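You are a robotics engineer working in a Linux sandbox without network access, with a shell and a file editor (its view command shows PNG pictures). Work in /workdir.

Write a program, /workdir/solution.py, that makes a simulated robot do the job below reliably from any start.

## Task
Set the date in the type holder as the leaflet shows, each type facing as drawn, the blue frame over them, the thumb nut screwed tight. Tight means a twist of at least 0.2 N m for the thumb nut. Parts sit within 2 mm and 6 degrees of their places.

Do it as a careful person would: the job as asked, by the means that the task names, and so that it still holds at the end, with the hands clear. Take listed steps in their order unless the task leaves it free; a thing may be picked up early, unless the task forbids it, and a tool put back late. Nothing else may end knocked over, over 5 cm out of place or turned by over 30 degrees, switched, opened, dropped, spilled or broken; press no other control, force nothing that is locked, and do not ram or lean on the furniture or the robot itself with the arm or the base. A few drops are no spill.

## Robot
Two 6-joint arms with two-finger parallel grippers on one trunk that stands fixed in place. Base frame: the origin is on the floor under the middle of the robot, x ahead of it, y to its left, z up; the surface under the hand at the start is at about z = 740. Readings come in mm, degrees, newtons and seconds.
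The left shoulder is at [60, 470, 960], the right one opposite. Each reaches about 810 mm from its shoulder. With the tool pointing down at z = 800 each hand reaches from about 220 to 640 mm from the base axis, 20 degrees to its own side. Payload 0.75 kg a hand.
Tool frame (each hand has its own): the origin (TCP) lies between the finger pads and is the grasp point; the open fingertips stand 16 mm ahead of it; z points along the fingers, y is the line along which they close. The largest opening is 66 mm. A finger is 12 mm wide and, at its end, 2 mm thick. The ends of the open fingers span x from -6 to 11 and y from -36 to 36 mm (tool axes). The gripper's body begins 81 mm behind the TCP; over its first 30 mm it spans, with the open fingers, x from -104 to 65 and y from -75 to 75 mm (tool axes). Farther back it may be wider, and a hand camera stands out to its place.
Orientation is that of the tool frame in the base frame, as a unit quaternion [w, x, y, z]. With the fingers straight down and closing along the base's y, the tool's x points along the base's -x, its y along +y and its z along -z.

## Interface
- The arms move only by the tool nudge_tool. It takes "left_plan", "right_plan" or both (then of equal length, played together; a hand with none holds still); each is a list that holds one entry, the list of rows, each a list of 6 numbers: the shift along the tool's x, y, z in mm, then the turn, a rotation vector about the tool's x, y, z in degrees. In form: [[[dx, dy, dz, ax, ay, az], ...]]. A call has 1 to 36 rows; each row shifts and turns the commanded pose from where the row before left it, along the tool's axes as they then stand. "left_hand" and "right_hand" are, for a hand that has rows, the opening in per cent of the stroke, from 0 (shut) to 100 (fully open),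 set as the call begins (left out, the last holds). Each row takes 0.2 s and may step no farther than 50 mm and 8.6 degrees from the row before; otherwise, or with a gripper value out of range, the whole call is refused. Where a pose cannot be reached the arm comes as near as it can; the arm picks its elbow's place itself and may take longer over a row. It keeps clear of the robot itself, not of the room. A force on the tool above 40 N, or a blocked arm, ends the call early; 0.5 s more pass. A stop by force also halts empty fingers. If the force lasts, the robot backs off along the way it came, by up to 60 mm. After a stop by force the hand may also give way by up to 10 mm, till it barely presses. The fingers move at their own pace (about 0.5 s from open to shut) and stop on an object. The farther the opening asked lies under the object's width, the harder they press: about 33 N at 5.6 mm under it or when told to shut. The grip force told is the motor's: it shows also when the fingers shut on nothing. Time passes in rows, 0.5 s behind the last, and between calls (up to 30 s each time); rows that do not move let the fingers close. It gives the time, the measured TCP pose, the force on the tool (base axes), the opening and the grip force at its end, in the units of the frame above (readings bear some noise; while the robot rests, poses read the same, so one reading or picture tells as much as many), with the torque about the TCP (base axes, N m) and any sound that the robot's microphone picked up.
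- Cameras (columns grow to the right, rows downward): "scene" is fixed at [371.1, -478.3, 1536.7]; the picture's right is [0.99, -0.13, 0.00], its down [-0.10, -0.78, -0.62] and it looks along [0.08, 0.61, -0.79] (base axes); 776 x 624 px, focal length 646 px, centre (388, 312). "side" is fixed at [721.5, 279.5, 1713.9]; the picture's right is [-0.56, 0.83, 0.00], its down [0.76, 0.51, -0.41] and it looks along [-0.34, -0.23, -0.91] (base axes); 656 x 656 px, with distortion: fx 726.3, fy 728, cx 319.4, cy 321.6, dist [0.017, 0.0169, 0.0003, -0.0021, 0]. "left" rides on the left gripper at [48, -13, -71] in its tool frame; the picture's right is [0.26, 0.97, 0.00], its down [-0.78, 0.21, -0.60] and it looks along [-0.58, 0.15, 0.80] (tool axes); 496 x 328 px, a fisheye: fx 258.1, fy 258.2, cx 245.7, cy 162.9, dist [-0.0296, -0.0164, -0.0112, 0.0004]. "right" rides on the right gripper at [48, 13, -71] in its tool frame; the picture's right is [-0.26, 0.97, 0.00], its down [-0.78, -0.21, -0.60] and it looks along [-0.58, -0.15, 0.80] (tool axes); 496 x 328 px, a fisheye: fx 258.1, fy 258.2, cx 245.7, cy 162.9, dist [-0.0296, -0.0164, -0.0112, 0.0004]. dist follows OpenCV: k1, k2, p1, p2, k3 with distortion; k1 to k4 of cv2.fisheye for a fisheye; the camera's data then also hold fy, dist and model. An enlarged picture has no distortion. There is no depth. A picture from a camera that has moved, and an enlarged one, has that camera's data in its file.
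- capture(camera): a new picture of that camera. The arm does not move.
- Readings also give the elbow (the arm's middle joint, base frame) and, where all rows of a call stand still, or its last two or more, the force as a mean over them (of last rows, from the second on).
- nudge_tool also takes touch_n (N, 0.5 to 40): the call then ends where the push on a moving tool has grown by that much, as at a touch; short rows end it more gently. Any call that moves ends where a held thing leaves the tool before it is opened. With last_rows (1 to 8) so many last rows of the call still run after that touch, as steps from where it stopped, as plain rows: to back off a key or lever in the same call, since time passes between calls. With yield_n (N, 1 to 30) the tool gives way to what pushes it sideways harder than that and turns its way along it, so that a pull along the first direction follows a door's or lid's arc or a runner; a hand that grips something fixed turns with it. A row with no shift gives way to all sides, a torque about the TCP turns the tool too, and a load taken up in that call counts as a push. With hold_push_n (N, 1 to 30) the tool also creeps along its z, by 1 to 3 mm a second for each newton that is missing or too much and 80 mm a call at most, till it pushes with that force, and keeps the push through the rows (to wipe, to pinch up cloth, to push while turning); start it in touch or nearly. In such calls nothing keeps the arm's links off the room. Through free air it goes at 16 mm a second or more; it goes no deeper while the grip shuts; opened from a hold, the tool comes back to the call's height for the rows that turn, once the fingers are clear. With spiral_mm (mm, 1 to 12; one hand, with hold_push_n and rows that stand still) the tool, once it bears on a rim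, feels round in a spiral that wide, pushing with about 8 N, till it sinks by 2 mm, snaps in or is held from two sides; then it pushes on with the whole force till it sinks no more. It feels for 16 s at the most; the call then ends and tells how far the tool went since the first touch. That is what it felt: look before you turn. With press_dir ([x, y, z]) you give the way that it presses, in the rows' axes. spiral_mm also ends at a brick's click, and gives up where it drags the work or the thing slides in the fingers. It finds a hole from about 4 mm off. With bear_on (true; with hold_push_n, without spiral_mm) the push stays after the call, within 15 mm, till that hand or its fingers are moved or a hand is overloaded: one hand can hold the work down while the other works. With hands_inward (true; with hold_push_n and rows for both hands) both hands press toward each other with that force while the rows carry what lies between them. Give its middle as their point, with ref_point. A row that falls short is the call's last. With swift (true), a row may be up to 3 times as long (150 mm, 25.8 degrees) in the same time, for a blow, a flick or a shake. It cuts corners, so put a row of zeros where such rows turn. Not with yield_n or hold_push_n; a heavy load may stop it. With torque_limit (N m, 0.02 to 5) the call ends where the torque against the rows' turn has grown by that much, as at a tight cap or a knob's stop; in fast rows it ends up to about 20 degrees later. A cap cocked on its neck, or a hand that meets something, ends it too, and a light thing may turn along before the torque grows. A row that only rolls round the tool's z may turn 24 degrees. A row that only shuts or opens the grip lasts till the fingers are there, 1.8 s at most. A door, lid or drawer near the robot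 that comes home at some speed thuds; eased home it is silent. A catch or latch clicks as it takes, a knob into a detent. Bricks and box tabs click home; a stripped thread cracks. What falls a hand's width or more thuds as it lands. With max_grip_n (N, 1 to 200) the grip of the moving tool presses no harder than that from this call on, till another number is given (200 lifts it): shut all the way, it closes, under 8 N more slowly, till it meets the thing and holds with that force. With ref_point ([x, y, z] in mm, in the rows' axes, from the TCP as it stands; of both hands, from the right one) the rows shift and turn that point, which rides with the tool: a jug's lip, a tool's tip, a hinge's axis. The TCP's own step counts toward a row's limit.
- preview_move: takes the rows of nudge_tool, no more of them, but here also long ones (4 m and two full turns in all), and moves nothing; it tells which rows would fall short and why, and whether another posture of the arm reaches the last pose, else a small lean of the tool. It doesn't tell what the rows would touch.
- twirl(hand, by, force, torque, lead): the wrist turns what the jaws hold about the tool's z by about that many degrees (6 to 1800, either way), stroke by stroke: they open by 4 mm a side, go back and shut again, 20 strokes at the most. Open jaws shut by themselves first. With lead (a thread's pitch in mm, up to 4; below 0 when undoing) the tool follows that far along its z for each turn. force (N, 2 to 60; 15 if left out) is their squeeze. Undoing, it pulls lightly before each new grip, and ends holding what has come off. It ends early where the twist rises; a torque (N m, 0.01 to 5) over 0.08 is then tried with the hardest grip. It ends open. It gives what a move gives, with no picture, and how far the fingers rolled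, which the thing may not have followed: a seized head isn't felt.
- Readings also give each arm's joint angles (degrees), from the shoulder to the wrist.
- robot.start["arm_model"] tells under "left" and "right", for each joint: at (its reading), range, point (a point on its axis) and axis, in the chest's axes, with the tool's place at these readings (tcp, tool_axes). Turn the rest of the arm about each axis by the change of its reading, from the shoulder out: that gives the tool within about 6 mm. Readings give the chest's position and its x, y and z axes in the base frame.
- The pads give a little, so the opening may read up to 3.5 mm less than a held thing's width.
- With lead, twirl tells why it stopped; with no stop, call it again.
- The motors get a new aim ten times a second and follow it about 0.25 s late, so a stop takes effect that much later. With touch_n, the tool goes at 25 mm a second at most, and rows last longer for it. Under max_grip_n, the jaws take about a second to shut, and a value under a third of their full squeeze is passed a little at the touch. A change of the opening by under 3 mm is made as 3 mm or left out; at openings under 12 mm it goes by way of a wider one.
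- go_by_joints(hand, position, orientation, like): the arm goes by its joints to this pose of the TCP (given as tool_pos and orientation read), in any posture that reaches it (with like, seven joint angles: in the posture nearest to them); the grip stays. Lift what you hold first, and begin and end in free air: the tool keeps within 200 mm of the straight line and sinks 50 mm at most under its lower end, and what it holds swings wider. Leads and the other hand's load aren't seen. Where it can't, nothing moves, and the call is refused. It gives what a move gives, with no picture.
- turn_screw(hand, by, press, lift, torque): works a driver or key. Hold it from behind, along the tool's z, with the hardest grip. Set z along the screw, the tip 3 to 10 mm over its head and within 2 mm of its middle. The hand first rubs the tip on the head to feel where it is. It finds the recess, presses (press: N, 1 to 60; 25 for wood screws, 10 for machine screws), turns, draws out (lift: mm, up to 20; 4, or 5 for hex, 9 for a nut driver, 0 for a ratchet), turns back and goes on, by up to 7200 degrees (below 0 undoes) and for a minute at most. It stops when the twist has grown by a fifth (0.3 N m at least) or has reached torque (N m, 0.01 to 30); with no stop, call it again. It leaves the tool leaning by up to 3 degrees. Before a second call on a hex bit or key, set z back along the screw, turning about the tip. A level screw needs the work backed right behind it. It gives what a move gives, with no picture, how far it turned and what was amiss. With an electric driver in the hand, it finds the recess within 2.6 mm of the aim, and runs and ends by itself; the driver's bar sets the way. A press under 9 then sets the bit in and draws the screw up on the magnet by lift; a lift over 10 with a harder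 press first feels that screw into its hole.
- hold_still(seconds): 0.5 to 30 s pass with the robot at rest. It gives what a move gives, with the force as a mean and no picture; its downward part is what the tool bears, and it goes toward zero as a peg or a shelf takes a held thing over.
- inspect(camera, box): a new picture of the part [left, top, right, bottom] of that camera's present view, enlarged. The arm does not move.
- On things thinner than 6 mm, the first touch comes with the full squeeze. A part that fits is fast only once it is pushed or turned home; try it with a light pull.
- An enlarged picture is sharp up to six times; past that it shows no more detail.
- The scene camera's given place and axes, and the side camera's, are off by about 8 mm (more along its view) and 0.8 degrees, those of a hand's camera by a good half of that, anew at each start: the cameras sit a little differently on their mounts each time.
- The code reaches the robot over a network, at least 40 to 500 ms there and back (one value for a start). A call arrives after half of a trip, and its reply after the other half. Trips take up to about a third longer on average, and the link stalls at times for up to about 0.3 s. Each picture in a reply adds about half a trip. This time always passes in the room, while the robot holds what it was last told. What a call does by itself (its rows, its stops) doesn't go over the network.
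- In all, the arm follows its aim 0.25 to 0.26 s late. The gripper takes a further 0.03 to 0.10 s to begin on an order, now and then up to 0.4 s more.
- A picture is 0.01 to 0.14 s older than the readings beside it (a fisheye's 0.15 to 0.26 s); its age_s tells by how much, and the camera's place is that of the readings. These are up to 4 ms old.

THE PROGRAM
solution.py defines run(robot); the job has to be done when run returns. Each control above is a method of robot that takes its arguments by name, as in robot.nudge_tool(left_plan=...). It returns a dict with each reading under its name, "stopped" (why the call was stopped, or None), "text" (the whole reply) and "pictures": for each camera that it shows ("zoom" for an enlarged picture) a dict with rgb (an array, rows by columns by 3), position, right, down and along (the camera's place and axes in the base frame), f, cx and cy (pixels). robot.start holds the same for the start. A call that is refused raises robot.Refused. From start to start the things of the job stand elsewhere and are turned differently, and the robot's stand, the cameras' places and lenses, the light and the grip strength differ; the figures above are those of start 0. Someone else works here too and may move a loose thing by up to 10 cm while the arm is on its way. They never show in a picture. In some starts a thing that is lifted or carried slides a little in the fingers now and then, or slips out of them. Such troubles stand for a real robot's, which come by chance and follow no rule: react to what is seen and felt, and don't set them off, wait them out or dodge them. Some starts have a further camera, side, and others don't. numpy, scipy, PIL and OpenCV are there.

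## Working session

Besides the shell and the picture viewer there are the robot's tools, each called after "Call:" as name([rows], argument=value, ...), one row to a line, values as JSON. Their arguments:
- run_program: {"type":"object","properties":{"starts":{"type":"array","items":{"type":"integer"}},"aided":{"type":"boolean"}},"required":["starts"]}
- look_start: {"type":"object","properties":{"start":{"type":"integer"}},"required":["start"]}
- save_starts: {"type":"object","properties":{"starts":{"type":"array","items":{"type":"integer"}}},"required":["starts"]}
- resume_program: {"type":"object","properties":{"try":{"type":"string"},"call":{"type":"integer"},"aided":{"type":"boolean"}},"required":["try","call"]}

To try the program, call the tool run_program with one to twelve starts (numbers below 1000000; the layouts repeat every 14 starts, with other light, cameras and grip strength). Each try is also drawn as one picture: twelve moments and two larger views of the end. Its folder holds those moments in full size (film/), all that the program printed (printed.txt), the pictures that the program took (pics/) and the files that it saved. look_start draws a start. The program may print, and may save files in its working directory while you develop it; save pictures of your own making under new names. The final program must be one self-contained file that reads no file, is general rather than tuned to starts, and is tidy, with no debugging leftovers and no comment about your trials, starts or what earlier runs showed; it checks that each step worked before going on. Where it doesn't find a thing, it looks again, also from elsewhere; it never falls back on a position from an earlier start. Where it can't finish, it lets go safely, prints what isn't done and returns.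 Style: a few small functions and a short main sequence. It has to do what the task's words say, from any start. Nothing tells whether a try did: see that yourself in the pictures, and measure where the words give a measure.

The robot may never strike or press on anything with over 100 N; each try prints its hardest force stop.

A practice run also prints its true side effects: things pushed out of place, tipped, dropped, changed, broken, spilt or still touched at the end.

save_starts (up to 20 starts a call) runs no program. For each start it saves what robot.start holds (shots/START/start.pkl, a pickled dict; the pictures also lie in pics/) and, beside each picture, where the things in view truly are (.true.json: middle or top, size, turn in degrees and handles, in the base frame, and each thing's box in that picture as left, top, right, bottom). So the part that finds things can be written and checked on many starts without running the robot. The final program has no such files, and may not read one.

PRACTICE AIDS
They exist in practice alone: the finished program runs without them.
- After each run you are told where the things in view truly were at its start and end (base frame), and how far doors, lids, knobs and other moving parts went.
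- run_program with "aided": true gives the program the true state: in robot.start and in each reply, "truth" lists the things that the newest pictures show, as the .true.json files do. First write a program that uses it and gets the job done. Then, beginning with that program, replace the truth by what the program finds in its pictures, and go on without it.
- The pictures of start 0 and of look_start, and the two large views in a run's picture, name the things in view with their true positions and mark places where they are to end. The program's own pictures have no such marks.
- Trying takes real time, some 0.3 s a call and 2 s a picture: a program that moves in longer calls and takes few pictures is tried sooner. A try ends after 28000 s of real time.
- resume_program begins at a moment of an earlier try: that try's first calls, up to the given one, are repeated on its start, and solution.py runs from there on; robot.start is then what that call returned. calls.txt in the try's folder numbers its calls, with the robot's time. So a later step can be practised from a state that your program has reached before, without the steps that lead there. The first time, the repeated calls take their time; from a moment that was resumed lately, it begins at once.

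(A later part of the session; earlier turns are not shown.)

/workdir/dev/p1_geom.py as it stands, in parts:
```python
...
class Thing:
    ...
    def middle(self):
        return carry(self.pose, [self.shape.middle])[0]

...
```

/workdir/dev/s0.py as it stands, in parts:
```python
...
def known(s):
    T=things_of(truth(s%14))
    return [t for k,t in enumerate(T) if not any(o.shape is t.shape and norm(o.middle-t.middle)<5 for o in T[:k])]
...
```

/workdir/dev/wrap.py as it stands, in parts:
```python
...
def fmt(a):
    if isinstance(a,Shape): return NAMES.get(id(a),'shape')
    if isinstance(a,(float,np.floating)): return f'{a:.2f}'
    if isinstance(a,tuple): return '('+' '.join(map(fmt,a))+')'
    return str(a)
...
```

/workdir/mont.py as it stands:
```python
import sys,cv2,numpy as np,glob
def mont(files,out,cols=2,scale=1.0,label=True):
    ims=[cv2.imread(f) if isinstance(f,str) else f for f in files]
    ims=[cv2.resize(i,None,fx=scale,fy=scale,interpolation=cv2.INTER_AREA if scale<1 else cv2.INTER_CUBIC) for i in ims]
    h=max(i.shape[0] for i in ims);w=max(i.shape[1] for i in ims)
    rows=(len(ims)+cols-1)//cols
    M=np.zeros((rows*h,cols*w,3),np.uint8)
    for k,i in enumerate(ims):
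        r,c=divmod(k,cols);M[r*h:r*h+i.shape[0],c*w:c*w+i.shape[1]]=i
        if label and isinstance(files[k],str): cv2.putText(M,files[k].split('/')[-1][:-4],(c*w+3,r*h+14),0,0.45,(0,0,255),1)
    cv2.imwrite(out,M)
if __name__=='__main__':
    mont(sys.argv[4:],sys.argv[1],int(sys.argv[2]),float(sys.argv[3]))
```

```bash
cd /workdir/dev; cat wrap.py; cat build.py; cat t6.py; cat mock.py; cat s0.py; cat lg.sh; cat u3.py; ls /workdir /workdir/dev /workdir/runs /workdir/shots
```

```text
"""dev helpers: notes, overlays, truth."""
import main,cv2,numpy as np,time,pickle
from main import *
np.set_printoptions(precision=1,suppress=True,linewidth=200)
NAMES={id(v):k for k,v in vars(main).items() if isinstance(v,Shape)}
N=[0];LOG=open('log.txt','w');ROBOT=[None]
def draw(P,sh,T,bl=(),im=None):
    im=P.rgb[...,::-1].copy() if im is None else im
    for u in outline(P,sh,T,bl)[1]: cv2.circle(im,tuple((u*16).astype(int)),14,(0,0,255),-1,cv2.LINE_AA,4)
    return im
def fmt(a):
    if isinstance(a,Shape): return NAMES.get(id(a),'shape')
    if isinstance(a,(float,np.floating)): return f'{a:.2f}'
    if isinstance(a,tuple): return '('+' '.join(map(fmt,a))+')'
    return str(a)
def note(*a):
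    if a[0] in('sight','load'):
        tag,sh,found,arm,P,T,bl=a;N[0]+=1
        cv2.imwrite(f'o{N[0]:03d}_{tag}.jpg',draw(P,sh,T,bl))
        a=(tag,N[0],arm.side,sh,found,'gap',arm.gap,'in tool',as_vector(inv(arm.pose)@T)[:3],'off',arm.offset,as_vector(arm.twist)[3:])
    if a[0]=='examine':
        tag,sh,found,g,P,T,bl=a;N[0]+=1
        cv2.imwrite(f'o{N[0]:03d}_{tag}.jpg',draw(P,sh,T,bl) if T is not None else P.rgb[...,::-1])
        a=(tag,N[0],sh,found,g,None if T is None else as_vector(T))
    print(f'[{ROBOT[0].n}]' if ROBOT[0] else '',*map(fmt,a),file=LOG,flush=True)
main.note=note
class Spy:
    def __init__(s,r): s.r=r;s.start=r.start;s.Refused=r.Refused;s.n=0;s.last=r.start;ROBOT[0]=s
    def __getattr__(s,k):
        def f(**kw):
            s.last=getattr(s.r,k)(**kw);s.n+=1
            odd=[l for l in s.last['text'].split('\n') if l and not l.startswith(('left_','right_','chest','time_s','left joints allow','right joints allow','stops so far'))]
            if odd and k not in('capture','inspect'): print(f'[{s.n}] REPLY',k,' | '.join(odd)[:300],file=LOG,flush=True)
            return s.last
        return f
GL=dict(one='1',two='2',three='3',five='5',seven='7',kay='K')
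def things_of(truth):
    out=[]
    for t in (truth['things'] if isinstance(truth,dict) else truth):
        n=t['name'];W=shift(*t['centre'][:2],t['foot_top_z'][0])@turn(z=t['yaw'])
        if n=='type holder': out.append(Thing(HOLDER,W@shift(32.5)))
        elif n.endswith(' type'): out.append(Thing(TYPE,W,GL[n.split()[1]]))
        elif n=='thumb nut': out.append(Thing(NUT,W))
        elif n=='blue clamp frame': out.append(Thing(FRAME,W))
        elif n=='frame rest': out.append(Thing(REST,W))
        elif n=='type board': out.append(Thing(BOARD,W))
    return out
def true_spots(things):
    g=np.array([(x,y) for x in range(270,620,15) for y in range(-400,401,15)],float)
    P=np.c_[g,np.full(len(g),TABLE+3)]
    room=np.min([t.shape.distance(carry(inv(t.pose),P)) for t in things],axis=0)
    return np.c_[g,0.5*np.maximum(60-room,0)+0.2*np.maximum(330-g[:,0],0)][room>28]
_follow=Arm.follow
def follow(s,path,learn=True,**o):
    q0=s.q;d=s.drift.copy();_follow(s,path,learn,**o)
    with open('follow.txt','a') as f: print(ROBOT[0].n,int(s.side=='left'),int(learn),len(path),*np.r_[q0,path[-1],path[-1] if s.aim is None else joints(s.side,s.aim),s.q,d].round(3),file=f)
Arm.follow=follow

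def resumed(robot,s):
    st=dict(robot.start);p=pickle.load(open(f'/workdir/shots/{s}/start.pkl','rb'));st['pictures']=p['pictures'];now=dict(st)
    robot.start=p;A={k:Arm(robot,k) for k in SHOULDER}
    for a in A.values(): a.reply=now
    return A
def park(a,things):
    a.twist=np.eye(4);a.offset=np.zeros(3)
    a.travel(tool_pose(a.side,np.array([80 if a.side=='right' else -80,-30,135,0,75,0.])),things)

def compare(found,true):
    """errors of found things against the truth"""
    out=[];left=list(found)
    for t in true:
        c=[f for f in left if f.shape is t.shape or (t.shape is HOLDER and f.shape.radius>130 and f.shape is not LEAFLET)]
        f=min(c,key=lambda f:norm(f.middle-t.middle),default=None)
        name=t.glyph or fmt(t.shape)
        if f is None or norm(f.middle-t.middle)>50: out.append(name+':MISSING');continue
        left.remove(f);tw=list(t.shape.twins)+([turn(z=180)] if t.shape in(BOARD,REST) else [])
        ang=min(apart(f.pose@w,t.pose)[1] for w in tw)
        out.append(f"{name}{'' if f.glyph==t.glyph else '='+str(f.glyph)}:{norm((f.middle-t.middle)[:2]):.0f}/{(f.middle-t.middle)[2]:.0f}/{ang:.0f}")
    return ' '.join(out+[f'EXTRA {fmt(f.shape)}{f.glyph}{f.middle}' for f in left if f.shape is not LEAFLET])

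import hashlib
REC=[None]
def sid(sh):
    if id(sh) in NAMES: return NAMES[id(sh)]
    for d in range(8):
        if assembly(d) is sh: return ('assembly',d)
    for g in range(70):
        if finger_shape(g) is sh: return ('finger_shape',g)
def unsid(n): return getattr(main,n) if isinstance(n,str) else getattr(main,n[0])(n[1])
def record(kind,P,sh,T,span,bl,res):
    REC[0]=REC[0] or open('rec.pkl','wb')
    pickle.dump(dict(kind=kind,n=ROBOT[0].n,o=N[0]+1,h=hashlib.md5(np.ascontiguousarray(P.rgb).tobytes()).hexdigest(),cam=P.pose,shape=sid(sh),pose=T,span=span,bl=[(sid(b.shape),b.pose) for b in bl],res=res),REC[0]);REC[0].flush()
_locate=main.locate;DEPTH=[0]
def locate_rec(P,sh,T,span,bl=()):
    DEPTH[0]+=1
    try: res=_locate(P,sh,T,span,bl)
    finally: DEPTH[0]-=1
    if ROBOT[0] and not DEPTH[0]: record('locate',P,sh,T,span,bl,res)
    return res
main.locate=locate_rec
_find_load=main.find_load
def find_load_rec(arm,P):
    if ROBOT[0]: record('load',P,arm.load.shape,arm.pose@arm.load.pose,0,[arm.fingers],None)
    before=arm.load.pose;res=_find_load(arm,P);d=as_vector(arm.load.pose@inv(before));d[:3]=carry(arm.load.pose,[arm.load.shape.middle])[0]-carry(before,[arm.load.shape.middle])[0]
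    if norm(d[:3])>2.5 or norm(d[3:])>3.5: note('SLID',d)
    return res
main.find_load=find_load_rec
_tick=Table.tick_off
def tick(s,part): _tick(s,part);note('DONE',s.done)
Table.tick_off=tick
import glob
open('/workdir/dev/main.py','w').write(''.join(open(f).read() for f in sorted(glob.glob('/workdir/dev/p[0-9]_*.py'))).rstrip()+'\n')
from s0 import *
import sys
LEAF=[(784,116,-76),(719,-41,-88),(790,10,-94.5),(755,-130,-94),(775,48,-82),(807,155,-108),(777,108,-86),(797,-29,-102),(782,60,-98),(746,25,-85),(744,49,-72),(858,-25,-77),(810,0,-97.5),(774,58,-94)]
def world(s):
    T=Table(None);x,y,a=LEAF[s];T.things=known(s)+[Thing(LEAFLET,shift(x,y,TABLE)@turn(z=a))]
    T.all(HOLDER)[0].shape=assembly(0)
    def spots():
        g=true_spots(T.things);return g[((g[:,0]-270)%30==0)|((g[:,1]+400)%30==5)][::1]
    T.free_spots=spots
    return T
if __name__=='__main__':
  for s in (map(int,sys.argv[1:]) if sys.argv[1:] else range(14)):
    T=world(s);out=[];t0=time.time();L=T.all(LEAFLET)
    for _ in range(25):
        if T.done==7: break
        try: move,t,plan=next_move(T)
        except Failed: out.append(f'NOWAY{T.done}');break
        tools=np.array([(t.pose if move is not tighten else plan.target)@plan.grasp.tool,plan.target@plan.grasp.tool])
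        lf=clearance(hand_shape(40),tools,L,0).min()
        out.append(f"{t.glyph or fmt(t.shape)[:2]}{dict(fit='',set_down='~',drag='DRAG',tighten='T')[move.__name__]}{plan.side[0].upper()}{plan.price:.0f}/{lean(tools[0]):.0f}/{lean(tools[1]):.0f}"+(f'!{lf:.0f}' if lf<30 else ''))
        if move is drag: out[-1]+=str(as_vector(inv(t.pose)@plan.target)[[0,1,5]].round())
        if move in(drag,set_down): t.pose=plan.target
        else:
            h=T.holder;T.tick_off(t);T.things.append(Thing(assembly(T.done),h.pose))
    print(s,f'{time.time()-t0:.0f}s',' '.join(out),flush=True)
from s0 import *
import wrap,sys
class Mock:
    """replays a run's first scene picture and its zooms"""
    def __init__(s,d):
        fs=sorted(glob.glob(d+'/pics/*.png'));s.wide=pic([f for f in fs if 'scene' in f and '000_' not in f][0]);s.z=[pic(f) for f in fs if 'zoom' in f]
        s.z=[z for z in s.z if norm(np.array(z['position'])-s.wide['position'])<1];s.miss=0
    def capture(s,camera): return dict(pictures={camera:s.wide})
    def inspect(s,camera,box):
        W=Picture(s.wide);c=(np.array(box[:2])+box[2:])/2;w=box[2]-box[0]
        def cost(z):
            Z=Picture(z);return norm(W.pixels(Z.eye+1000*Z.ray(Z.size/2))-c)/w+abs(np.log(Z.size[0]/Z.f*W.f/w))
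        z=min(s.z,key=cost)
        if cost(z)>0.5:
            s.miss+=1;k=776/w;z=dict(s.wide);z['rgb']=cv2.resize(s.wide['rgb'][box[1]:box[3],box[0]:box[2]],None,fx=k,fy=k,interpolation=cv2.INTER_CUBIC)
            z.update(f=z['f']*k,cx=(z['cx']-box[0])*k,cy=(z['cy']-box[1])*k);z.pop('fy',None)
        return dict(pictures=dict(zoom=z))
if __name__=='__main__':
    for d in sys.argv[1:]:
        s=int(d.split('start')[-1]);os.makedirs(f'/tmp/m{s}',exist_ok=True);os.chdir(f'/tmp/m{s}');os.system('rm -f *.jpg');N[0]=0;wrap.LOG=open('log.txt','w')
        M=Mock(d);T=Table(M);t0=time.time();T.survey();print(s,s%14,f'{time.time()-t0:.0f}s',M.miss,compare(T.things,known(s)),flush=True)
from t5 import *
import cv2
def pic(path):
    d=json.load(open(path[:-4]+'.json'));d['rgb']=cv2.imread(path)[...,::-1].copy();return d
WIDE=[(int(p.split('start')[1].split('/')[0]),p) for p in sorted(glob.glob('/workdir/runs/022_start*/pics/*.png')) if ('scene' in p or 'side' in p) and '000_' not in p]
SHOTS=[(s,p) for s in range(20) for p in sorted(glob.glob(f'/workdir/shots/{s}/pics/000_s*.png'))]
def known(s):
    T=things_of(truth(s%14))
    return [t for k,t in enumerate(T) if not any(o.shape is t.shape and norm(o.middle-t.middle)<5 for o in T[:k])]
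def tiles(ims,cols,path,size=None):
    h,w=size or (max(i.shape[0] for i in ims),max(i.shape[1] for i in ims))
    out=np.zeros((h*((len(ims)-1)//cols+1),w*cols,3),np.uint8)
    for k,i in enumerate(ims):
        f=min(h/i.shape[0],w/i.shape[1]);i=cv2.resize(i,None,fx=f,fy=f,interpolation=cv2.INTER_AREA)[:h,:w]
        out[k//cols*h:k//cols*h+i.shape[0],k%cols*w:k%cols*w+i.shape[1]]=i
    cv2.imwrite('/workdir/v/'+path,out)
def source(overlay):
    """the saved picture that an overlay was drawn on"""
    o=cv2.imread(overlay);best=(1e9,None)
    for f in glob.glob(os.path.dirname(overlay)+'/pics/*.png'):
        i=cv2.imread(f)
        if i.shape==o.shape: best=min(best,(np.abs(i[::4,::4].astype(int)-o[::4,::4]).mean(),f))
    return best[1]
#!/bin/bash
# lg.sh run from to [exclude-regex]
awk -v a=$2 -v b=$3 '{ if (match($0,/^\[[0-9]+\]/)) n=substr($0,2,RLENGTH-2)+0; if (n>=a && n<=b) print }' /workdir/runs/$1/log.txt | grep -v "${4:-^$}" | cut -c1-${W:-170}
import os,re,sys;os.chdir('/tmp/w')
from s0 import *
def recs(d):
    out=[]
    with open(d+'/rec.pkl','rb') as f:
        while 1:
            try: out.append(pickle.load(f))
            except EOFError: return out
if __name__=='__main__':
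  for d in sys.argv[1:]:
    d='/workdir/runs/'+d;print(d);L=[l for l in open(d+'/log.txt') if re.match(r'\[\d+\] (sight|load) ',l)];F=np.loadtxt(d+'/follow.txt');rows={}
    for l,nx in zip(L,L[1:]):
        w=l.split();n=int(w[0][1:-1])
        if w[1]=='sight' and w[4]=='shape' and nx.split()[3]==w[3] and int(nx.split()[0][1:-1])-n<15:
            v=np.array([float(x) for x in re.findall(r'-?\d+\.?\d*',nx.split('off')[1])]);f=F[(F[:,0]<=n)&(F[:,1]==(w[3]=='left'))][-1];T=tool_pose(w[3],f[22:28])
            rows.setdefault((w[3],int(round(np.degrees(np.arctan2(T[1,0],T[0,0]))/30)*30),w[7][:2]),[]).append(v)
    for k,v in rows.items(): print(' ',k,len(v),np.median(v,0),np.std(v,0)[3:])
/workdir:
__pycache__
dev
mont.py
pics
runs
shots
solution.py
start0
v

/workdir/dev:
__pycache__
build.py
exp_full.py
fD.pkl
fit_finger.py
fit_holder.py
fit_parts.py
fl.py
hv.pkl
hv2.pkl
id0.pkl
id22.pkl
kin.py
lg.sh
main.py
mock.py
p1_geom.py
p2_vision.py
p3_arm.py
p4_survey.py
p5_plan.py
p6_work.py
p7_main.py
s0.py
s1.py
s2.py
s3.py
sol_wrap.py
t1.py
t2.py
t3.py
t4.py
t5.py
t6.py
t7.py
tv.pkl
u1.py
u2.py
u3.py
u4.py
util.py
vis.py
wrap.py

/workdir/runs:
002_start5
003_start0
004_start0
005_start0
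006_start0
007_start0
007_start22
007_start6
008_start0
008_start22
009_start22
010_start0
011_start0
012_start0
013_start0
014_start0
015_start0
016_start0
017_start0
018_start0
019_start0
020_start0
021_start0
022_start20
022_start21
022_start23
022_start25
022_start26
022_start27
022_start29
022_start31
022_start32
022_start33
022_start37
022_start43
023_start29
024_start20
024_start29
025_start20
026_start20
027_start20
028_start20
029_start42
029_start44
029_start46
029_start47
030_start44

/workdir/shots:
0
1
10
11
12
13
14
15
16
17
18
19
2
3
4
5
6
7
8
9
```

View /workdir/start0/pics/000_scene.png

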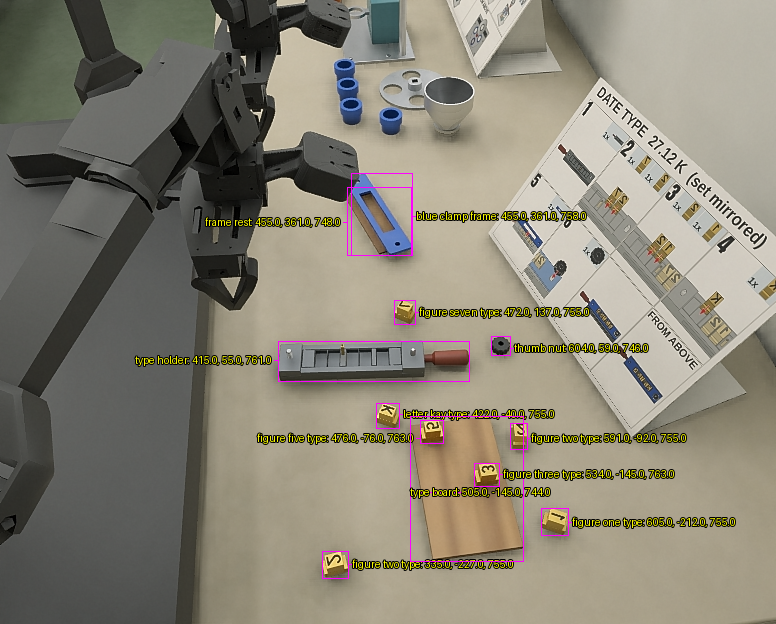

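```bash
cd /workdir; ls runs/029_start46 | head -30; cat runs/029_start46/log.txt | grep -v examine | cut -c1-190 | head -120
```

```text
calls.txt
film
film.png
follow.txt
log.txt
o001_examine.jpg
o002_examine.jpg
o003_examine.jpg
o004_examine.jpg
o005_examine.jpg
o006_examine.jpg
o007_examine.jpg
o008_examine.jpg
o009_examine.jpg
o010_examine.jpg
o011_examine.jpg
o012_examine.jpg
o013_sight.jpg
o014_sight.jpg
o015_examine.jpg
o016_sight.jpg
o017_sight.jpg
o018_sight.jpg
o019_load.jpg
o020_sight.jpg
o021_load.jpg
o022_sight.jpg
o023_load.jpg
o024_sight.jpg
o025_load.jpg
[20] MOVE 0 fit TYPE 2 [ 491.7 -407.2  754.5] right 5.20 0.00 19.30 [360.4 -45.  752.    0.   -0.  -69.9]
[23] sight 13 right TYPE 1.00 gap 42.10 in tool [  7.6  10.3 101.9] off [0. 0. 0.] [0. 0. 0.]
[25] sight 14 right TYPE 0.03 gap 42.10 in tool [-2.  -6.4 55.7] off [15.2 -3.   2. ] [ 3.1  0.1 -0. ]
[25] FAILED a part is not where it was
[30] MOVE 0 fit TYPE 2 [ 435.6 -105.1  754.5] right 5.20 0.00 19.30 [360.4 -45.  752.    0.   -0.  -69.9]
[33] sight 16 right TYPE 0.99 gap 42.10 in tool [  5.7   8.9 104. ] off [0. 0. 0.] [0. 0. 0.]
[35] sight 17 right TYPE 0.91 gap 42.10 in tool [-1.2 -1.5 55.4] off [17.3 -3.1  4. ] [ 3.1  2.4 -0. ]
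[40] sight 18 right TYPE 0.95 gap 33.80 in tool [ 2.5  0.7 35.3] off [15.8 -3.9  3.1] [3.  1.5 0. ]
[44] grip 19.10 19.30 [-0.2  0.3  1.4 -0.   0.1 -0. ]
[47] load 19 right TYPE 1.00 gap 19.10 in tool [ 1.2 -0.1 31.7] off [15.9 -3.1  2.8] [2.8 1.3 0. ]
[47] sight 20 right shape 0.97 gap 19.10 in tool [-45.2   4.1  94.6] off [15.9 -3.1  2.8] [2.8 1.3 0. ]
[48] hover 36 [ 2.2  2.2 14.8 -1.1  0.5 -4.5] [ 0.6  0.3  1.1 -0.1  0.  -0.2]
[49] load 21 right TYPE 0.92 gap 19.10 in tool [ 1.3  0.1 31.4] off [17.9 -3.   4.1] [ 2.2  2.2 -3.9]
[49] sight 22 right shape 0.98 gap 19.10 in tool [-44.3   0.1  80. ] off [17.9 -3.   4.1] [ 2.2  2.2 -3.9]
[49] hover 36 [ 1.1  0.3  0.7 -0.4  0.1  0.2] [ 1.1  0.3  0.7 -0.4  0.1  0.2]
[50] load 23 right TYPE 0.90 gap 19.10 in tool [ 1.3 -0.  31.5] off [18.3 -3.5  3.3] [ 2.5  2.3 -3.9]
[50] sight 24 right shape 0.97 gap 19.10 in tool [-44.4  -0.1  79.7] off [18.3 -3.5  3.3] [ 2.5  2.3 -3.9]
[55] hover 14 [ 1.2  0.2 22.3 -0.2 -0.   0.2] [-0.3  0.7 -0.4  0.3  0.3  0.1]
[56] load 25 right TYPE 1.00 gap 19.10 in tool [ 1.3  0.2 31.3] off [18.1 -3.6  3.1] [ 2.5  2.3 -3.9]
[56] sight 26 right shape 0.97 gap 19.10 in tool [-42.6   1.1  57.6] off [18.1 -3.6  3.1] [ 2.5  2.3 -3.9]
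[61] hover 14 [-0.6  0.7  0.2 -0.   0.8 -0.1] [-1.   0.7 -0.1  0.2 -0.  -0.1]
[62] press [-0.5  0.1  6.3] [0. 0.] [-0.1 -0.1 -0. ]
[63] press [-0.3  0.2  0.2] [0. 0.] [-0.1 -0.1 -0. ]
[67] sight 27 right shape 0.96 gap 28.10 in tool [-43.1  -2.2  70.7] off [18.2 -3.3  3.5] [ 2.4  2.3 -4.2]
[67] sight 28 right TYPE 0.93 gap 28.10 in tool [ 1.8 -2.  59. ] off [18.3 -3.6  3.5] [ 2.4  2.4 -4.1]
[67] seated [ 0.1 -0.1  0.4 -0.6 -0.  -0.5]
[67] DONE 1
[72] MOVE 1 set_down TYPE 7 [572.9  20.3 754.5] left 70.18 50.00 15.40 [490. 100. 740.   0.   0. 100.]
[76] sight 30 left TYPE 0.94 gap 38.20 in tool [36.5  1.  74.2] off [0. 0. 0.] [0. 0. 0.]
[78] sight 31 left TYPE 0.90 gap 38.20 in tool [11.5  0.4 48. ] off [19.8 -4.   1.4] [ 1.   0.4 -0. ]
[82] sight 32 left TYPE 0.82 gap 29.90 in tool [11.9 -0.8 26.7] off [17.7 -5.1 -0.6] [ 0.8 -3.6  0. ]
[87] grip 15.50 15.40 [ 1.3  1.3 -0.2 -0.1  0.2 -0.4]
[90] load 33 left TYPE 0.76 gap 15.50 in tool [11.9 -0.1 22.7] off [18.9 -3.9 -0.4] [ 1.5 -0.9 -0. ]
[92] set down 7 -0.18
[99] MOVE 1 fit TYPE 7 [493.4  97.2 754.5] left 21.93 0.00 19.30 [354.  -27.6 752.    0.   -0.  -69.9]
[103] sight 35 left TYPE 0.99 gap 42.50 in tool [ -2.4  -1.2 105.3] off [18.9 -3.9 -0.4] [ 1.5 -0.9 -0. ]
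[105] sight 36 left TYPE 0.90 gap 42.50 in tool [ 1.5  0.1 57. ] off [21.6 -6.1  2.1] [ 0.5  0.9 -0. ]
[110] sight 37 left TYPE 0.85 gap 34.60 in tool [ 2.6  0.4 35.4] off [20.4 -6.4  0.9] [ 0.7  0.7 -0. ]
[113] grip 19.10 19.30 [-0.2 -0.1  0.6 -0.1 -0.2  0.4]
[117] load 38 left TYPE 1.00 gap 19.10 in tool [ 1.7 -0.2 31.1] off [20.1 -6.2  0.9] [ 0.6  0.5 -0. ]
[117] sight 39 left shape 0.99 gap 19.10 in tool [22.1 -2.  93.7] off [20.1 -6.2  0.9] [ 0.6  0.5 -0. ]
[118] hover 36 [-5.8  0.8 14.7  0.  -1.1 -2.3] [-0.1 -0.4  0.3  0.3 -0.1 -0.1]
[119] load 40 left TYPE 0.98 gap 19.10 in tool [ 1.7 -0.1 31.2] off [19.1 -1.9  1.5] [ 0.5  0.5 -2.5]
[119] sight 41 left shape 0.96 gap 19.10 in tool [26.5 -0.  79.6] off [19.1 -1.9  1.5] [ 0.5  0.5 -2.5]
[119] hover 36 [-0.5 -0.4 -0.   0.4  0.2  0.1] [-0.5 -0.4 -0.   0.4  0.2  0.1]
[120] load 42 left TYPE 0.96 gap 19.10 in tool [ 1.7 -0.1 31.2] off [18.8 -1.6  1.4] [ 0.6  0.4 -2.3]
[120] sight 43 left shape 0.96 gap 19.10 in tool [26.6  0.1 79.6] off [18.8 -1.6  1.4] [ 0.6  0.4 -2.3]
[122] hover 14 [-0.5 -0.5 22.1  0.3  0.1  0.1] [-0.   0.5 -1.2 -0.1 -0.2 -0.2]
[123] load 44 left TYPE 0.99 gap 19.10 in tool [ 1.7 -0.2 31.3] off [18.8 -1.6  1.5] [ 0.5  0.5 -2.3]
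[123] sight 45 left shape 0.97 gap 19.10 in tool [27.7 -0.7 56. ] off [18.8 -1.6  1.5] [ 0.5  0.5 -2.3]
[124] hover 14 [ 0.1  0.3 -1.4  0.1 -0.2 -0.2] [ 0.  -0.  -1.  -0.  -0.2  0.1]
[125] press [ 0.2 -0.4  7.3] [0. 0.] [-0.  -0.   0.1]
[126] press [ 0.  -0.4  1.9] [0. 0.] [ 0.  -0.3 -0.2]
[127] press [ 0.2 -0.4 -0. ] [0. 0.] [ 0.  -0.1 -0. ]
[131] sight 46 left shape 0.95 gap 28.10 in tool [29.6 -0.2 73. ] off [18.6 -1.8  1.3] [ 0.4  0.2 -2.4]
[131] sight 47 left TYPE 0.87 gap 28.10 in tool [ 3.6 -0.2 59.7] off [18.7 -1.2  1.8] [ 0.3  0.4 -2.6]
[131] seated [ 0.1 -0.   1.1 -1.2 -0.6 -0.5]
[131] DONE 2
[135] MOVE 2 fit TYPE 1 [ 408.6 -284.5  754.5] right 14.85 0.00 19.30 [344.7  -2.2 752.    0.   -0.  -69.9]
[138] sight 49 right TYPE 0.99 gap 42.10 in tool [-3.9  0.  98.9] off [18.3 -3.6  3.5] [ 2.4  2.4 -4.1]
[140] sight 50 right TYPE 0.87 gap 42.10 in tool [ 1.6  0.8 56.4] off [14.3 -0.2  2. ] [ 3.2  0.7 -4. ]
[144] sight 51 right TYPE 0.95 gap 34.20 in tool [ 2.4  0.1 35.6] off [15.6  0.3  0.9] [ 2.4  1.1 -4.1]
[146] grip 19.10 19.30 [ 0.3 -0.1  1.5  0.1  0.2  0. ]
[149] load 52 right TYPE 0.95 gap 19.10 in tool [ 1.1  0.4 30.9] off [15.5  0.   1.1] [ 2.3  1.1 -4.1]
[149] sight 53 right shape 0.99 gap 19.10 in tool [-0.4  1.7 94.9] off [15.5  0.   1.1] [ 2.3  1.1 -4.1]
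[150] hover 36 [ 0.5  0.4 16.  -0.9  0.3  0.1] [-0.5  0.5  1.6  0.1  0.3 -0.1]
[151] load 54 right TYPE 0.98 gap 19.10 in tool [ 1.  0. 31.] off [17.4 -0.5  4.4] [ 2.5  2.8 -3.8]
[151] sight 55 right shape 0.98 gap 19.10 in tool [-1.   0.1 79.7] off [17.4 -0.5  4.4] [ 2.5  2.8 -3.8]
[151] hover 36 [-0.5  0.1  0.7 -0.6  0.1 -0.7] [-0.5  0.1  0.7 -0.6  0.1 -0.7]
[152] load 56 right TYPE 1.00 gap 19.10 in tool [ 1.1 -0.  31. ] off [17.2 -0.4  3.6] [ 2.4  2.5 -4. ]
[152] sight 57 right shape 0.96 gap 19.10 in tool [-0.9  0.2 79.4] off [17.2 -0.4  3.6] [ 2.4  2.5 -4. ]
[153] hover 14 [-0.5 -0.2 22.5 -0.6  0.  -0.8] [-0.4  0.6  0.6  0.1  0.1 -0.4]
[154] load 58 right TYPE 0.97 gap 19.10 in tool [ 1.1 -0.1 31. ] off [16.9 -0.4  3.3] [ 2.3  2.3 -3.9]
[154] sight 59 right shape 0.97 gap 19.10 in tool [-0.8 -1.5 58.1] off [16.9 -0.4  3.3] [ 2.3  2.3 -3.9]
[155] hover 14 [-0.5  1.   1.2  0.3  0.3 -0.4] [ 0.3  0.2  0.8  0.   0.2 -0.4]
[156] press [-0.5 -0.8  6.2] [0. 0.] [-0.1 -0.3  0.1]
[157] press [-0.1 -0.3  0.2] [0. 0.] [-0.  -0.2  0. ]
[161] sight 60 right shape 0.94 gap 28.10 in tool [-0.8  0.9 69.7] off [17.3 -0.3  4. ] [ 2.6  2.2 -4. ]
[161] sight 61 right TYPE 0.93 gap 28.10 in tool [-0.6  1.  57.1] off [17.2 -0.4  4. ] [ 2.4  2.3 -4. ]
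[161] seated [ 0.9  0.   0.6  0.5 -2.5  0.5]
[161] DONE 3
[165] MOVE 3 fit TYPE 2 [ 557.8 -429.7  754.5] right 19.05 0.00 19.30 [338.3  15.3 752.    0.   -0.  -69.9]
[169] sight 63 right TYPE 0.97 gap 42.10 in tool [ 2.1 -1.4 98.4] off [17.2 -0.4  4. ] [ 2.4  2.3 -4. ]
[171] sight 64 right TYPE 0.94 gap 42.10 in tool [ 3.4  1.2 56.7] off [15.6 -1.9  1.4] [ 3.1 -0.4 -3.9]
[175] sight 65 right TYPE 0.94 gap 34.20 in tool [ 2.3  0.1 35.2] off [15.7 -2.1 -0.6] [ 3.   0.  -3.9]
[179] grip 19.10 19.30 [ 0.2  0.5  0.  -0.1  0.1  0. ]
[182] load 66 right TYPE 0.97 gap 19.10 in tool [ 0.7  0.2 33.2] off [15.3 -2.1 -0.6] [ 3.1 -0.3 -3.9]
[182] sight 67 right shape 0.96 gap 19.10 in tool [-21.    4.2  98.3] off [15.3 -2.1 -0.6] [ 3.1 -0.3 -3.9]
[184] hover 36 [-1.5 -0.2 17.4 -3.   0.3  0.2] [-0.2 -0.7 -1.  -0.2 -0.  -0.1]
[185] load 68 right TYPE 0.94 gap 19.10 in tool [ 0.8  0.1 32.8] off [17.4 -0.3  4.5] [ 2.3  2.9 -3.5]
[185] sight 69 right shape 0.95 gap 19.10 in tool [-19.    1.   79.9] off [17.4 -0.3  4.5] [ 2.3  2.9 -3.5]
[185] hover 36 [-0.2 -1.  -0.9 -0.2 -0.1 -0.7] [-0.2 -1.  -0.9 -0.2 -0.1 -0.7]
[186] load 70 right TYPE 1.00 gap 19.10 in tool [ 0.8  0.  32.8] off [17.  -0.5  4.3] [ 2.5  2.3 -3.7]
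[186] sight 71 right shape 0.96 gap 19.10 in tool [-19.1   1.2  79.7] off [17.  -0.5  4.3] [ 2.5  2.3 -3.7]
[189] hover 14 [-0.  -1.  21.1 -0.4  0.3 -0.8] [ 0.4  0.5  0.4  0.6 -0.2 -0.3]
[190] load 72 right TYPE 0.96 gap 19.10 in tool [ 0.9  0.  32.7] off [17.3 -0.9  4.3] [ 2.8  2.6 -3.7]
[190] sight 73 right shape 0.96 gap 19.10 in tool [-18.8  -0.7  59. ] off [17.3 -0.9  4.3] [ 2.8  2.6 -3.7]
[190] hover 14 [-0.3  0.4  0.2  0.4 -0.5 -0.3] [-0.3  0.4  0.2  0.4 -0.5 -0.3]
[191] press [-1.   0.1  6.5] [0. 0.] [ 0.1 -0.3 -0.1]
[192] press [0.  0.4 0.5] [0. 0.] [ 0.1 -0.2 -0.1]
[196] sight 74 right shape 0.95 gap 28.10 in tool [-20.1  -0.9  74.3] off [17.  -0.1  4. ] [ 2.3  2.6 -4. ]
[196] sight 75 right TYPE 0.99 gap 28.10 in tool [ 0. -0. 62.] off [17.4 -0.7  4.4] [ 2.5  2.6 -3.9]
[196] seated [-0.5  0.6  0.4  0.6 -0.1  0.3]
[196] DONE 4
[200] MOVE 4 fit TYPE K [ 332.9 -252.5  754.5] right 6.96 0.00 19.30 [329.8  38.8 752.    0.   -0.  -69.9]
[203] sight 77 right TYPE 1.00 gap 42.10 in tool [-0.8 -0.2 97.6] off [17.4 -0.7  4.4] [ 2.5  2.6 -3.9]
[205] sight 78 right TYPE 0.94 gap 42.10 in tool [ 2.5 -0.7 58.4] off [13.4  0.4  2.1] [ 2.2  1.2 -3.8]
[209] sight 79 right TYPE 0.93 gap 34.20 in tool [ 1.8 -0.9 35.8] off [14.5 -0.2  1.3] [ 1.9  1.1 -3.8]
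[212] grip 19.10 19.30 [-0.3  0.  -1.7  0.  -0.2  0.1]
[215] load 80 right TYPE 0.97 gap 19.10 in tool [ 1.5  0.3 34.4] off [14.9 -0.4  1.3] [ 2.3  1.3 -3.8]
[215] sight 81 right shape 0.96 gap 19.10 in tool [-44.1   0.8  99.4] off [14.9 -0.4  1.3] [ 2.3  1.3 -3.8]
[216] hover 36 [-0.2  0.4 17.6 -0.7  0.9  0.6] [-0.1 -0.9  0.7 -0.2 -0.  -0.3]
[217] load 82 right TYPE 0.95 gap 19.10 in tool [ 1.6  0.2 34.2] off [17.3 -0.3  4.8] [ 2.4  2.5 -3.5]
[217] sight 83 right shape 0.95 gap 19.10 in tool [-43.1   2.2  83. ] off [17.3 -0.3  4.8] [ 2.4  2.5 -3.5]
[217] hover 36 [-0.3 -1.2  0.6 -0.1  0.  -0.3] [-0.3 -1.2  0.6 -0.1  0.  -0.3]
[218] load 84 right TYPE 0.96 gap 19.10 in tool [ 1.6  0.  34.1] off [17.  -0.3  4.7] [ 2.4  2.5 -3.4]
[218] sight 85 right shape 0.93 gap 19.10 in tool [-43.1   2.3  82.8] off [17.  -0.3  4.7] [ 2.4  2.5 -3.4]
[220] hover 14 [-0.3 -1.7 22.6 -0.5 -0.  -0.7] [ 0.1 -0.5  0.1 -0.   0.1  0. ]
[221] load 86 right TYPE 0.99 gap 19.10 in tool [ 1.7  0.1 33.9] off [16.6 -0.4  4.5] [ 2.5  2.3 -3.4]
[221] sight 87 right shape 0.95 gap 19.10 in tool [-42.7   0.5  59.6] off [16.6 -0.4  4.5] [ 2.5  2.3 -3.4]
```

```bash
cd /workdir; python3 mont.py a.png 2 1 start0/pics/000_right.png start0/pics/000_left.png; cd dev; python3 - <<'E'
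from s0 import *
for s in range(14):
    print(s,' '.join(f"{t.glyph or fmt(t.shape)[:2]}({t.middle[0]:.0f},{t.middle[1]:.0f})" for t in known(s)))
E
cat t5.py | head -30
```

```text
import os;os.chdir('/tmp')
from wrap import *
import json,glob
def truth(s):
    d={}
    for f in glob.glob(f'/workdir/shots/{s}/pics/*.true.json')+glob.glob(f'/workdir/shots/{s+14}/pics/*.true.json'):
        for t in json.load(open(f))['things']: d[t['name'],tuple(t['centre'])]=t
    return list(d.values())
if __name__=='__main__':
  for s in range(14):
    tr=truth(s);things=things_of(tr);out=[]
    for t in things:
        if t.shape in(TYPE,NUT,FRAME) and t.glyph not in('3','5'):
            others=[o for o in things if o is not t]
            w=takes(t,others);d=min(norm((t.middle-S)[:2]) for S in SHOULDER.values())
            tools=t.pose@np.array([g.tool for g in GRASPS[t.shape]])
            ns=sum((strain(sd,tools)<np.inf).sum() for sd in SHOULDER)
            if d>585 or not w: out.append(f"{t.glyph or fmt(t.shape)}:{d:.0f} {len(w)}/{ns} {w[0].price if w else -1:.0f}")
    print(s,len(things),' | '.join(out))Traceback (most recent call last):
  File "<stdin>", line 1, in <module>
  File "/workdir/dev/s0.py", line 1, in <module>
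    from t5 import *
  File "/workdir/dev/t5.py", line 2, in <module>
    from wrap import *
ModuleNotFoundError: No module named 'wrap'
```

View /workdir/v/a.png

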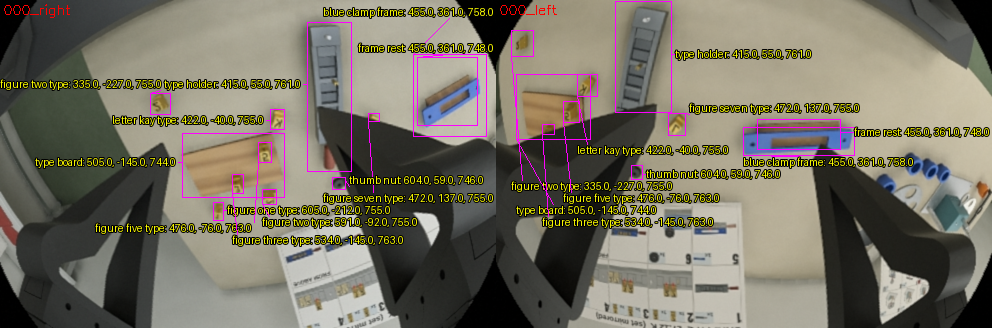

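```bash
cd /workdir; mv a.png v/a.png; export PYTHONPATH=/workdir/dev; python3 - <<'E'
from s0 import *
for s in range(14):
    print(s,' '.join(f"{t.glyph or fmt(t.shape)[:2]}({t.middle[0]:.0f},{t.middle[1]:.0f})" for t in known(s)))
E
```

```text
Traceback (most recent call last):
  File "<stdin>", line 1, in <module>
  File "/workdir/dev/s0.py", line 1, in <module>
    from t5 import *
  File "/workdir/dev/t5.py", line 2, in <module>
    from wrap import *
  File "/workdir/dev/wrap.py", line 2, in <module>
    import main,cv2,numpy as np,time,pickle
  File "/workdir/dev/main.py", line 12, in <module>
    import cv2
ModuleNotFoundError: No module named 'cv2'
```

View /workdir/v/a.png

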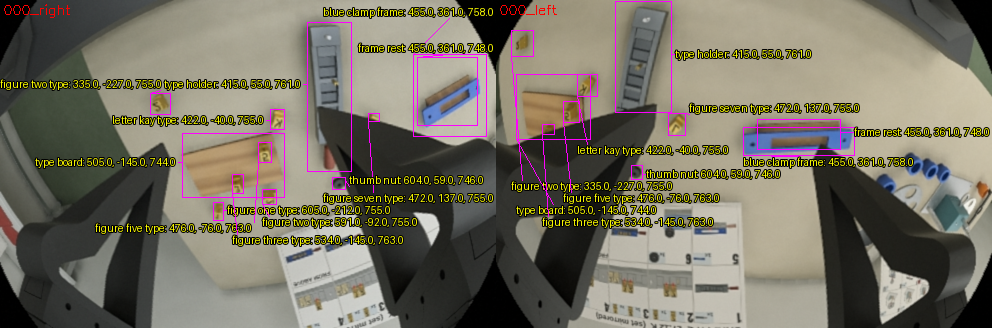

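```bash
cd /workdir/dev; cat > py <<'E'
#!/bin/bash
PYTHONPATH=$PYTHONPATH:/workdir/dev exec python3 "$@"
E
chmod +x py; ./py - <<'E'
from s0 import *
for s in range(14):
    print(s,' '.join(f"{t.glyph or fmt(t.shape)[:2]}({t.middle[0]:.0f},{t.middle[1]:.0f})" for t in known(s)))
E
rm -rf /tmp/dev_bak2; cp -r /workdir/dev /tmp/dev_bak2
```

```text
0 HO(415,55) 1(605,-212) K(422,-40) 2(591,-92) 7(472,137) 2(335,-227) FR(455,361) NU(604,59) 5(476,-76) RE(455,361) BO(505,-145) 3(534,-145)
1 HO(341,176) 1(517,-346) K(692,-298) 2(348,-372) 7(435,-176) 2(291,-31) FR(507,304) NU(540,108) 5(481,-154) RE(507,304) BO(496,-227) 3(524,-233)
2 HO(425,73) 1(602,17) K(410,-174) 2(674,-308) 7(515,-122) 2(318,-144) FR(604,285) NU(467,247) 5(476,-176) BO(505,-245) 3(534,-245)
3 HO(338,169) 1(621,-396) K(419,-416) 2(391,-262) 7(554,-157) 2(454,-370) FR(576,237) NU(508,-12) 5(456,-220) RE(576,237) BO(492,-285) 3(521,-282)
4 HO(314,30) 1(392,-282) K(315,-251) 2(476,-405) 7(553,25) 2(417,-102) FR(482,244) NU(604,89) 5(476,-176) BO(505,-245) 3(534,-245) RE(482,244)
5 HO(485,165) 1(610,65) K(458,-165) 2(345,-30) 7(562,134) 2(647,-184) FR(582,358) NU(382,151) RE(582,358) 5(526,-76) BO(555,-145) 3(584,-145)
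6 HO(418,153) 1(438,33) K(297,-36) 2(616,-165) 7(336,-131) 2(553,19) FR(440,383) NU(512,88) 5(476,-126) BO(505,-195) 3(534,-195) RE(440,383)
7 HO(437,-65) 1(616,-64) K(720,-342) 2(417,-210) 7(542,8) 2(336,-244) FR(567,224) NU(335,135) RE(567,224) 5(526,-226) BO(555,-295) 3(584,-295)
8 HO(396,105) 1(381,-76) K(594,-41) 2(306,-313) 7(626,-163) 2(332,-100) FR(504,365) NU(598,171) 5(476,-176) BO(505,-245) 3(534,-245) RE(504,365)
9 HO(364,33) 1(378,-284) K(380,-160) 2(556,-165) 7(690,-238) 2(575,-102) FR(476,260) NU(566,74) 5(488,-207) 3(545,-276) BO(516,-276) RE(476,260)
10 HO(418,161) 1(410,-216) K(611,-264) 2(391,65) 7(474,-290) 2(289,-66) FR(536,398) NU(440,47) 5(476,-76) BO(505,-145) 3(534,-145) RE(536,398)
11 HO(560,44) 1(614,-46) K(435,-98) 2(473,-401) 7(415,-235) 2(762,-324) FR(609,291) NU(414,241) 5(576,-226) BO(605,-295) 3(634,-295) RE(609,291)
12 HO(415,31) 1(493,-136) K(396,-213) 2(664,-353) 7(329,-255) 2(615,28) FR(611,197) NU(480,219) 5(526,-226) BO(555,-295) 3(584,-295) RE(611,197)
13 HO(441,-80) 1(487,-427) K(290,-452) 2(378,-166) 7(620,-132) 2(462,-160) FR(568,164) NU(448,263) 5(476,-226) BO(505,-295) 3(534,-295) RE(568,164)
```

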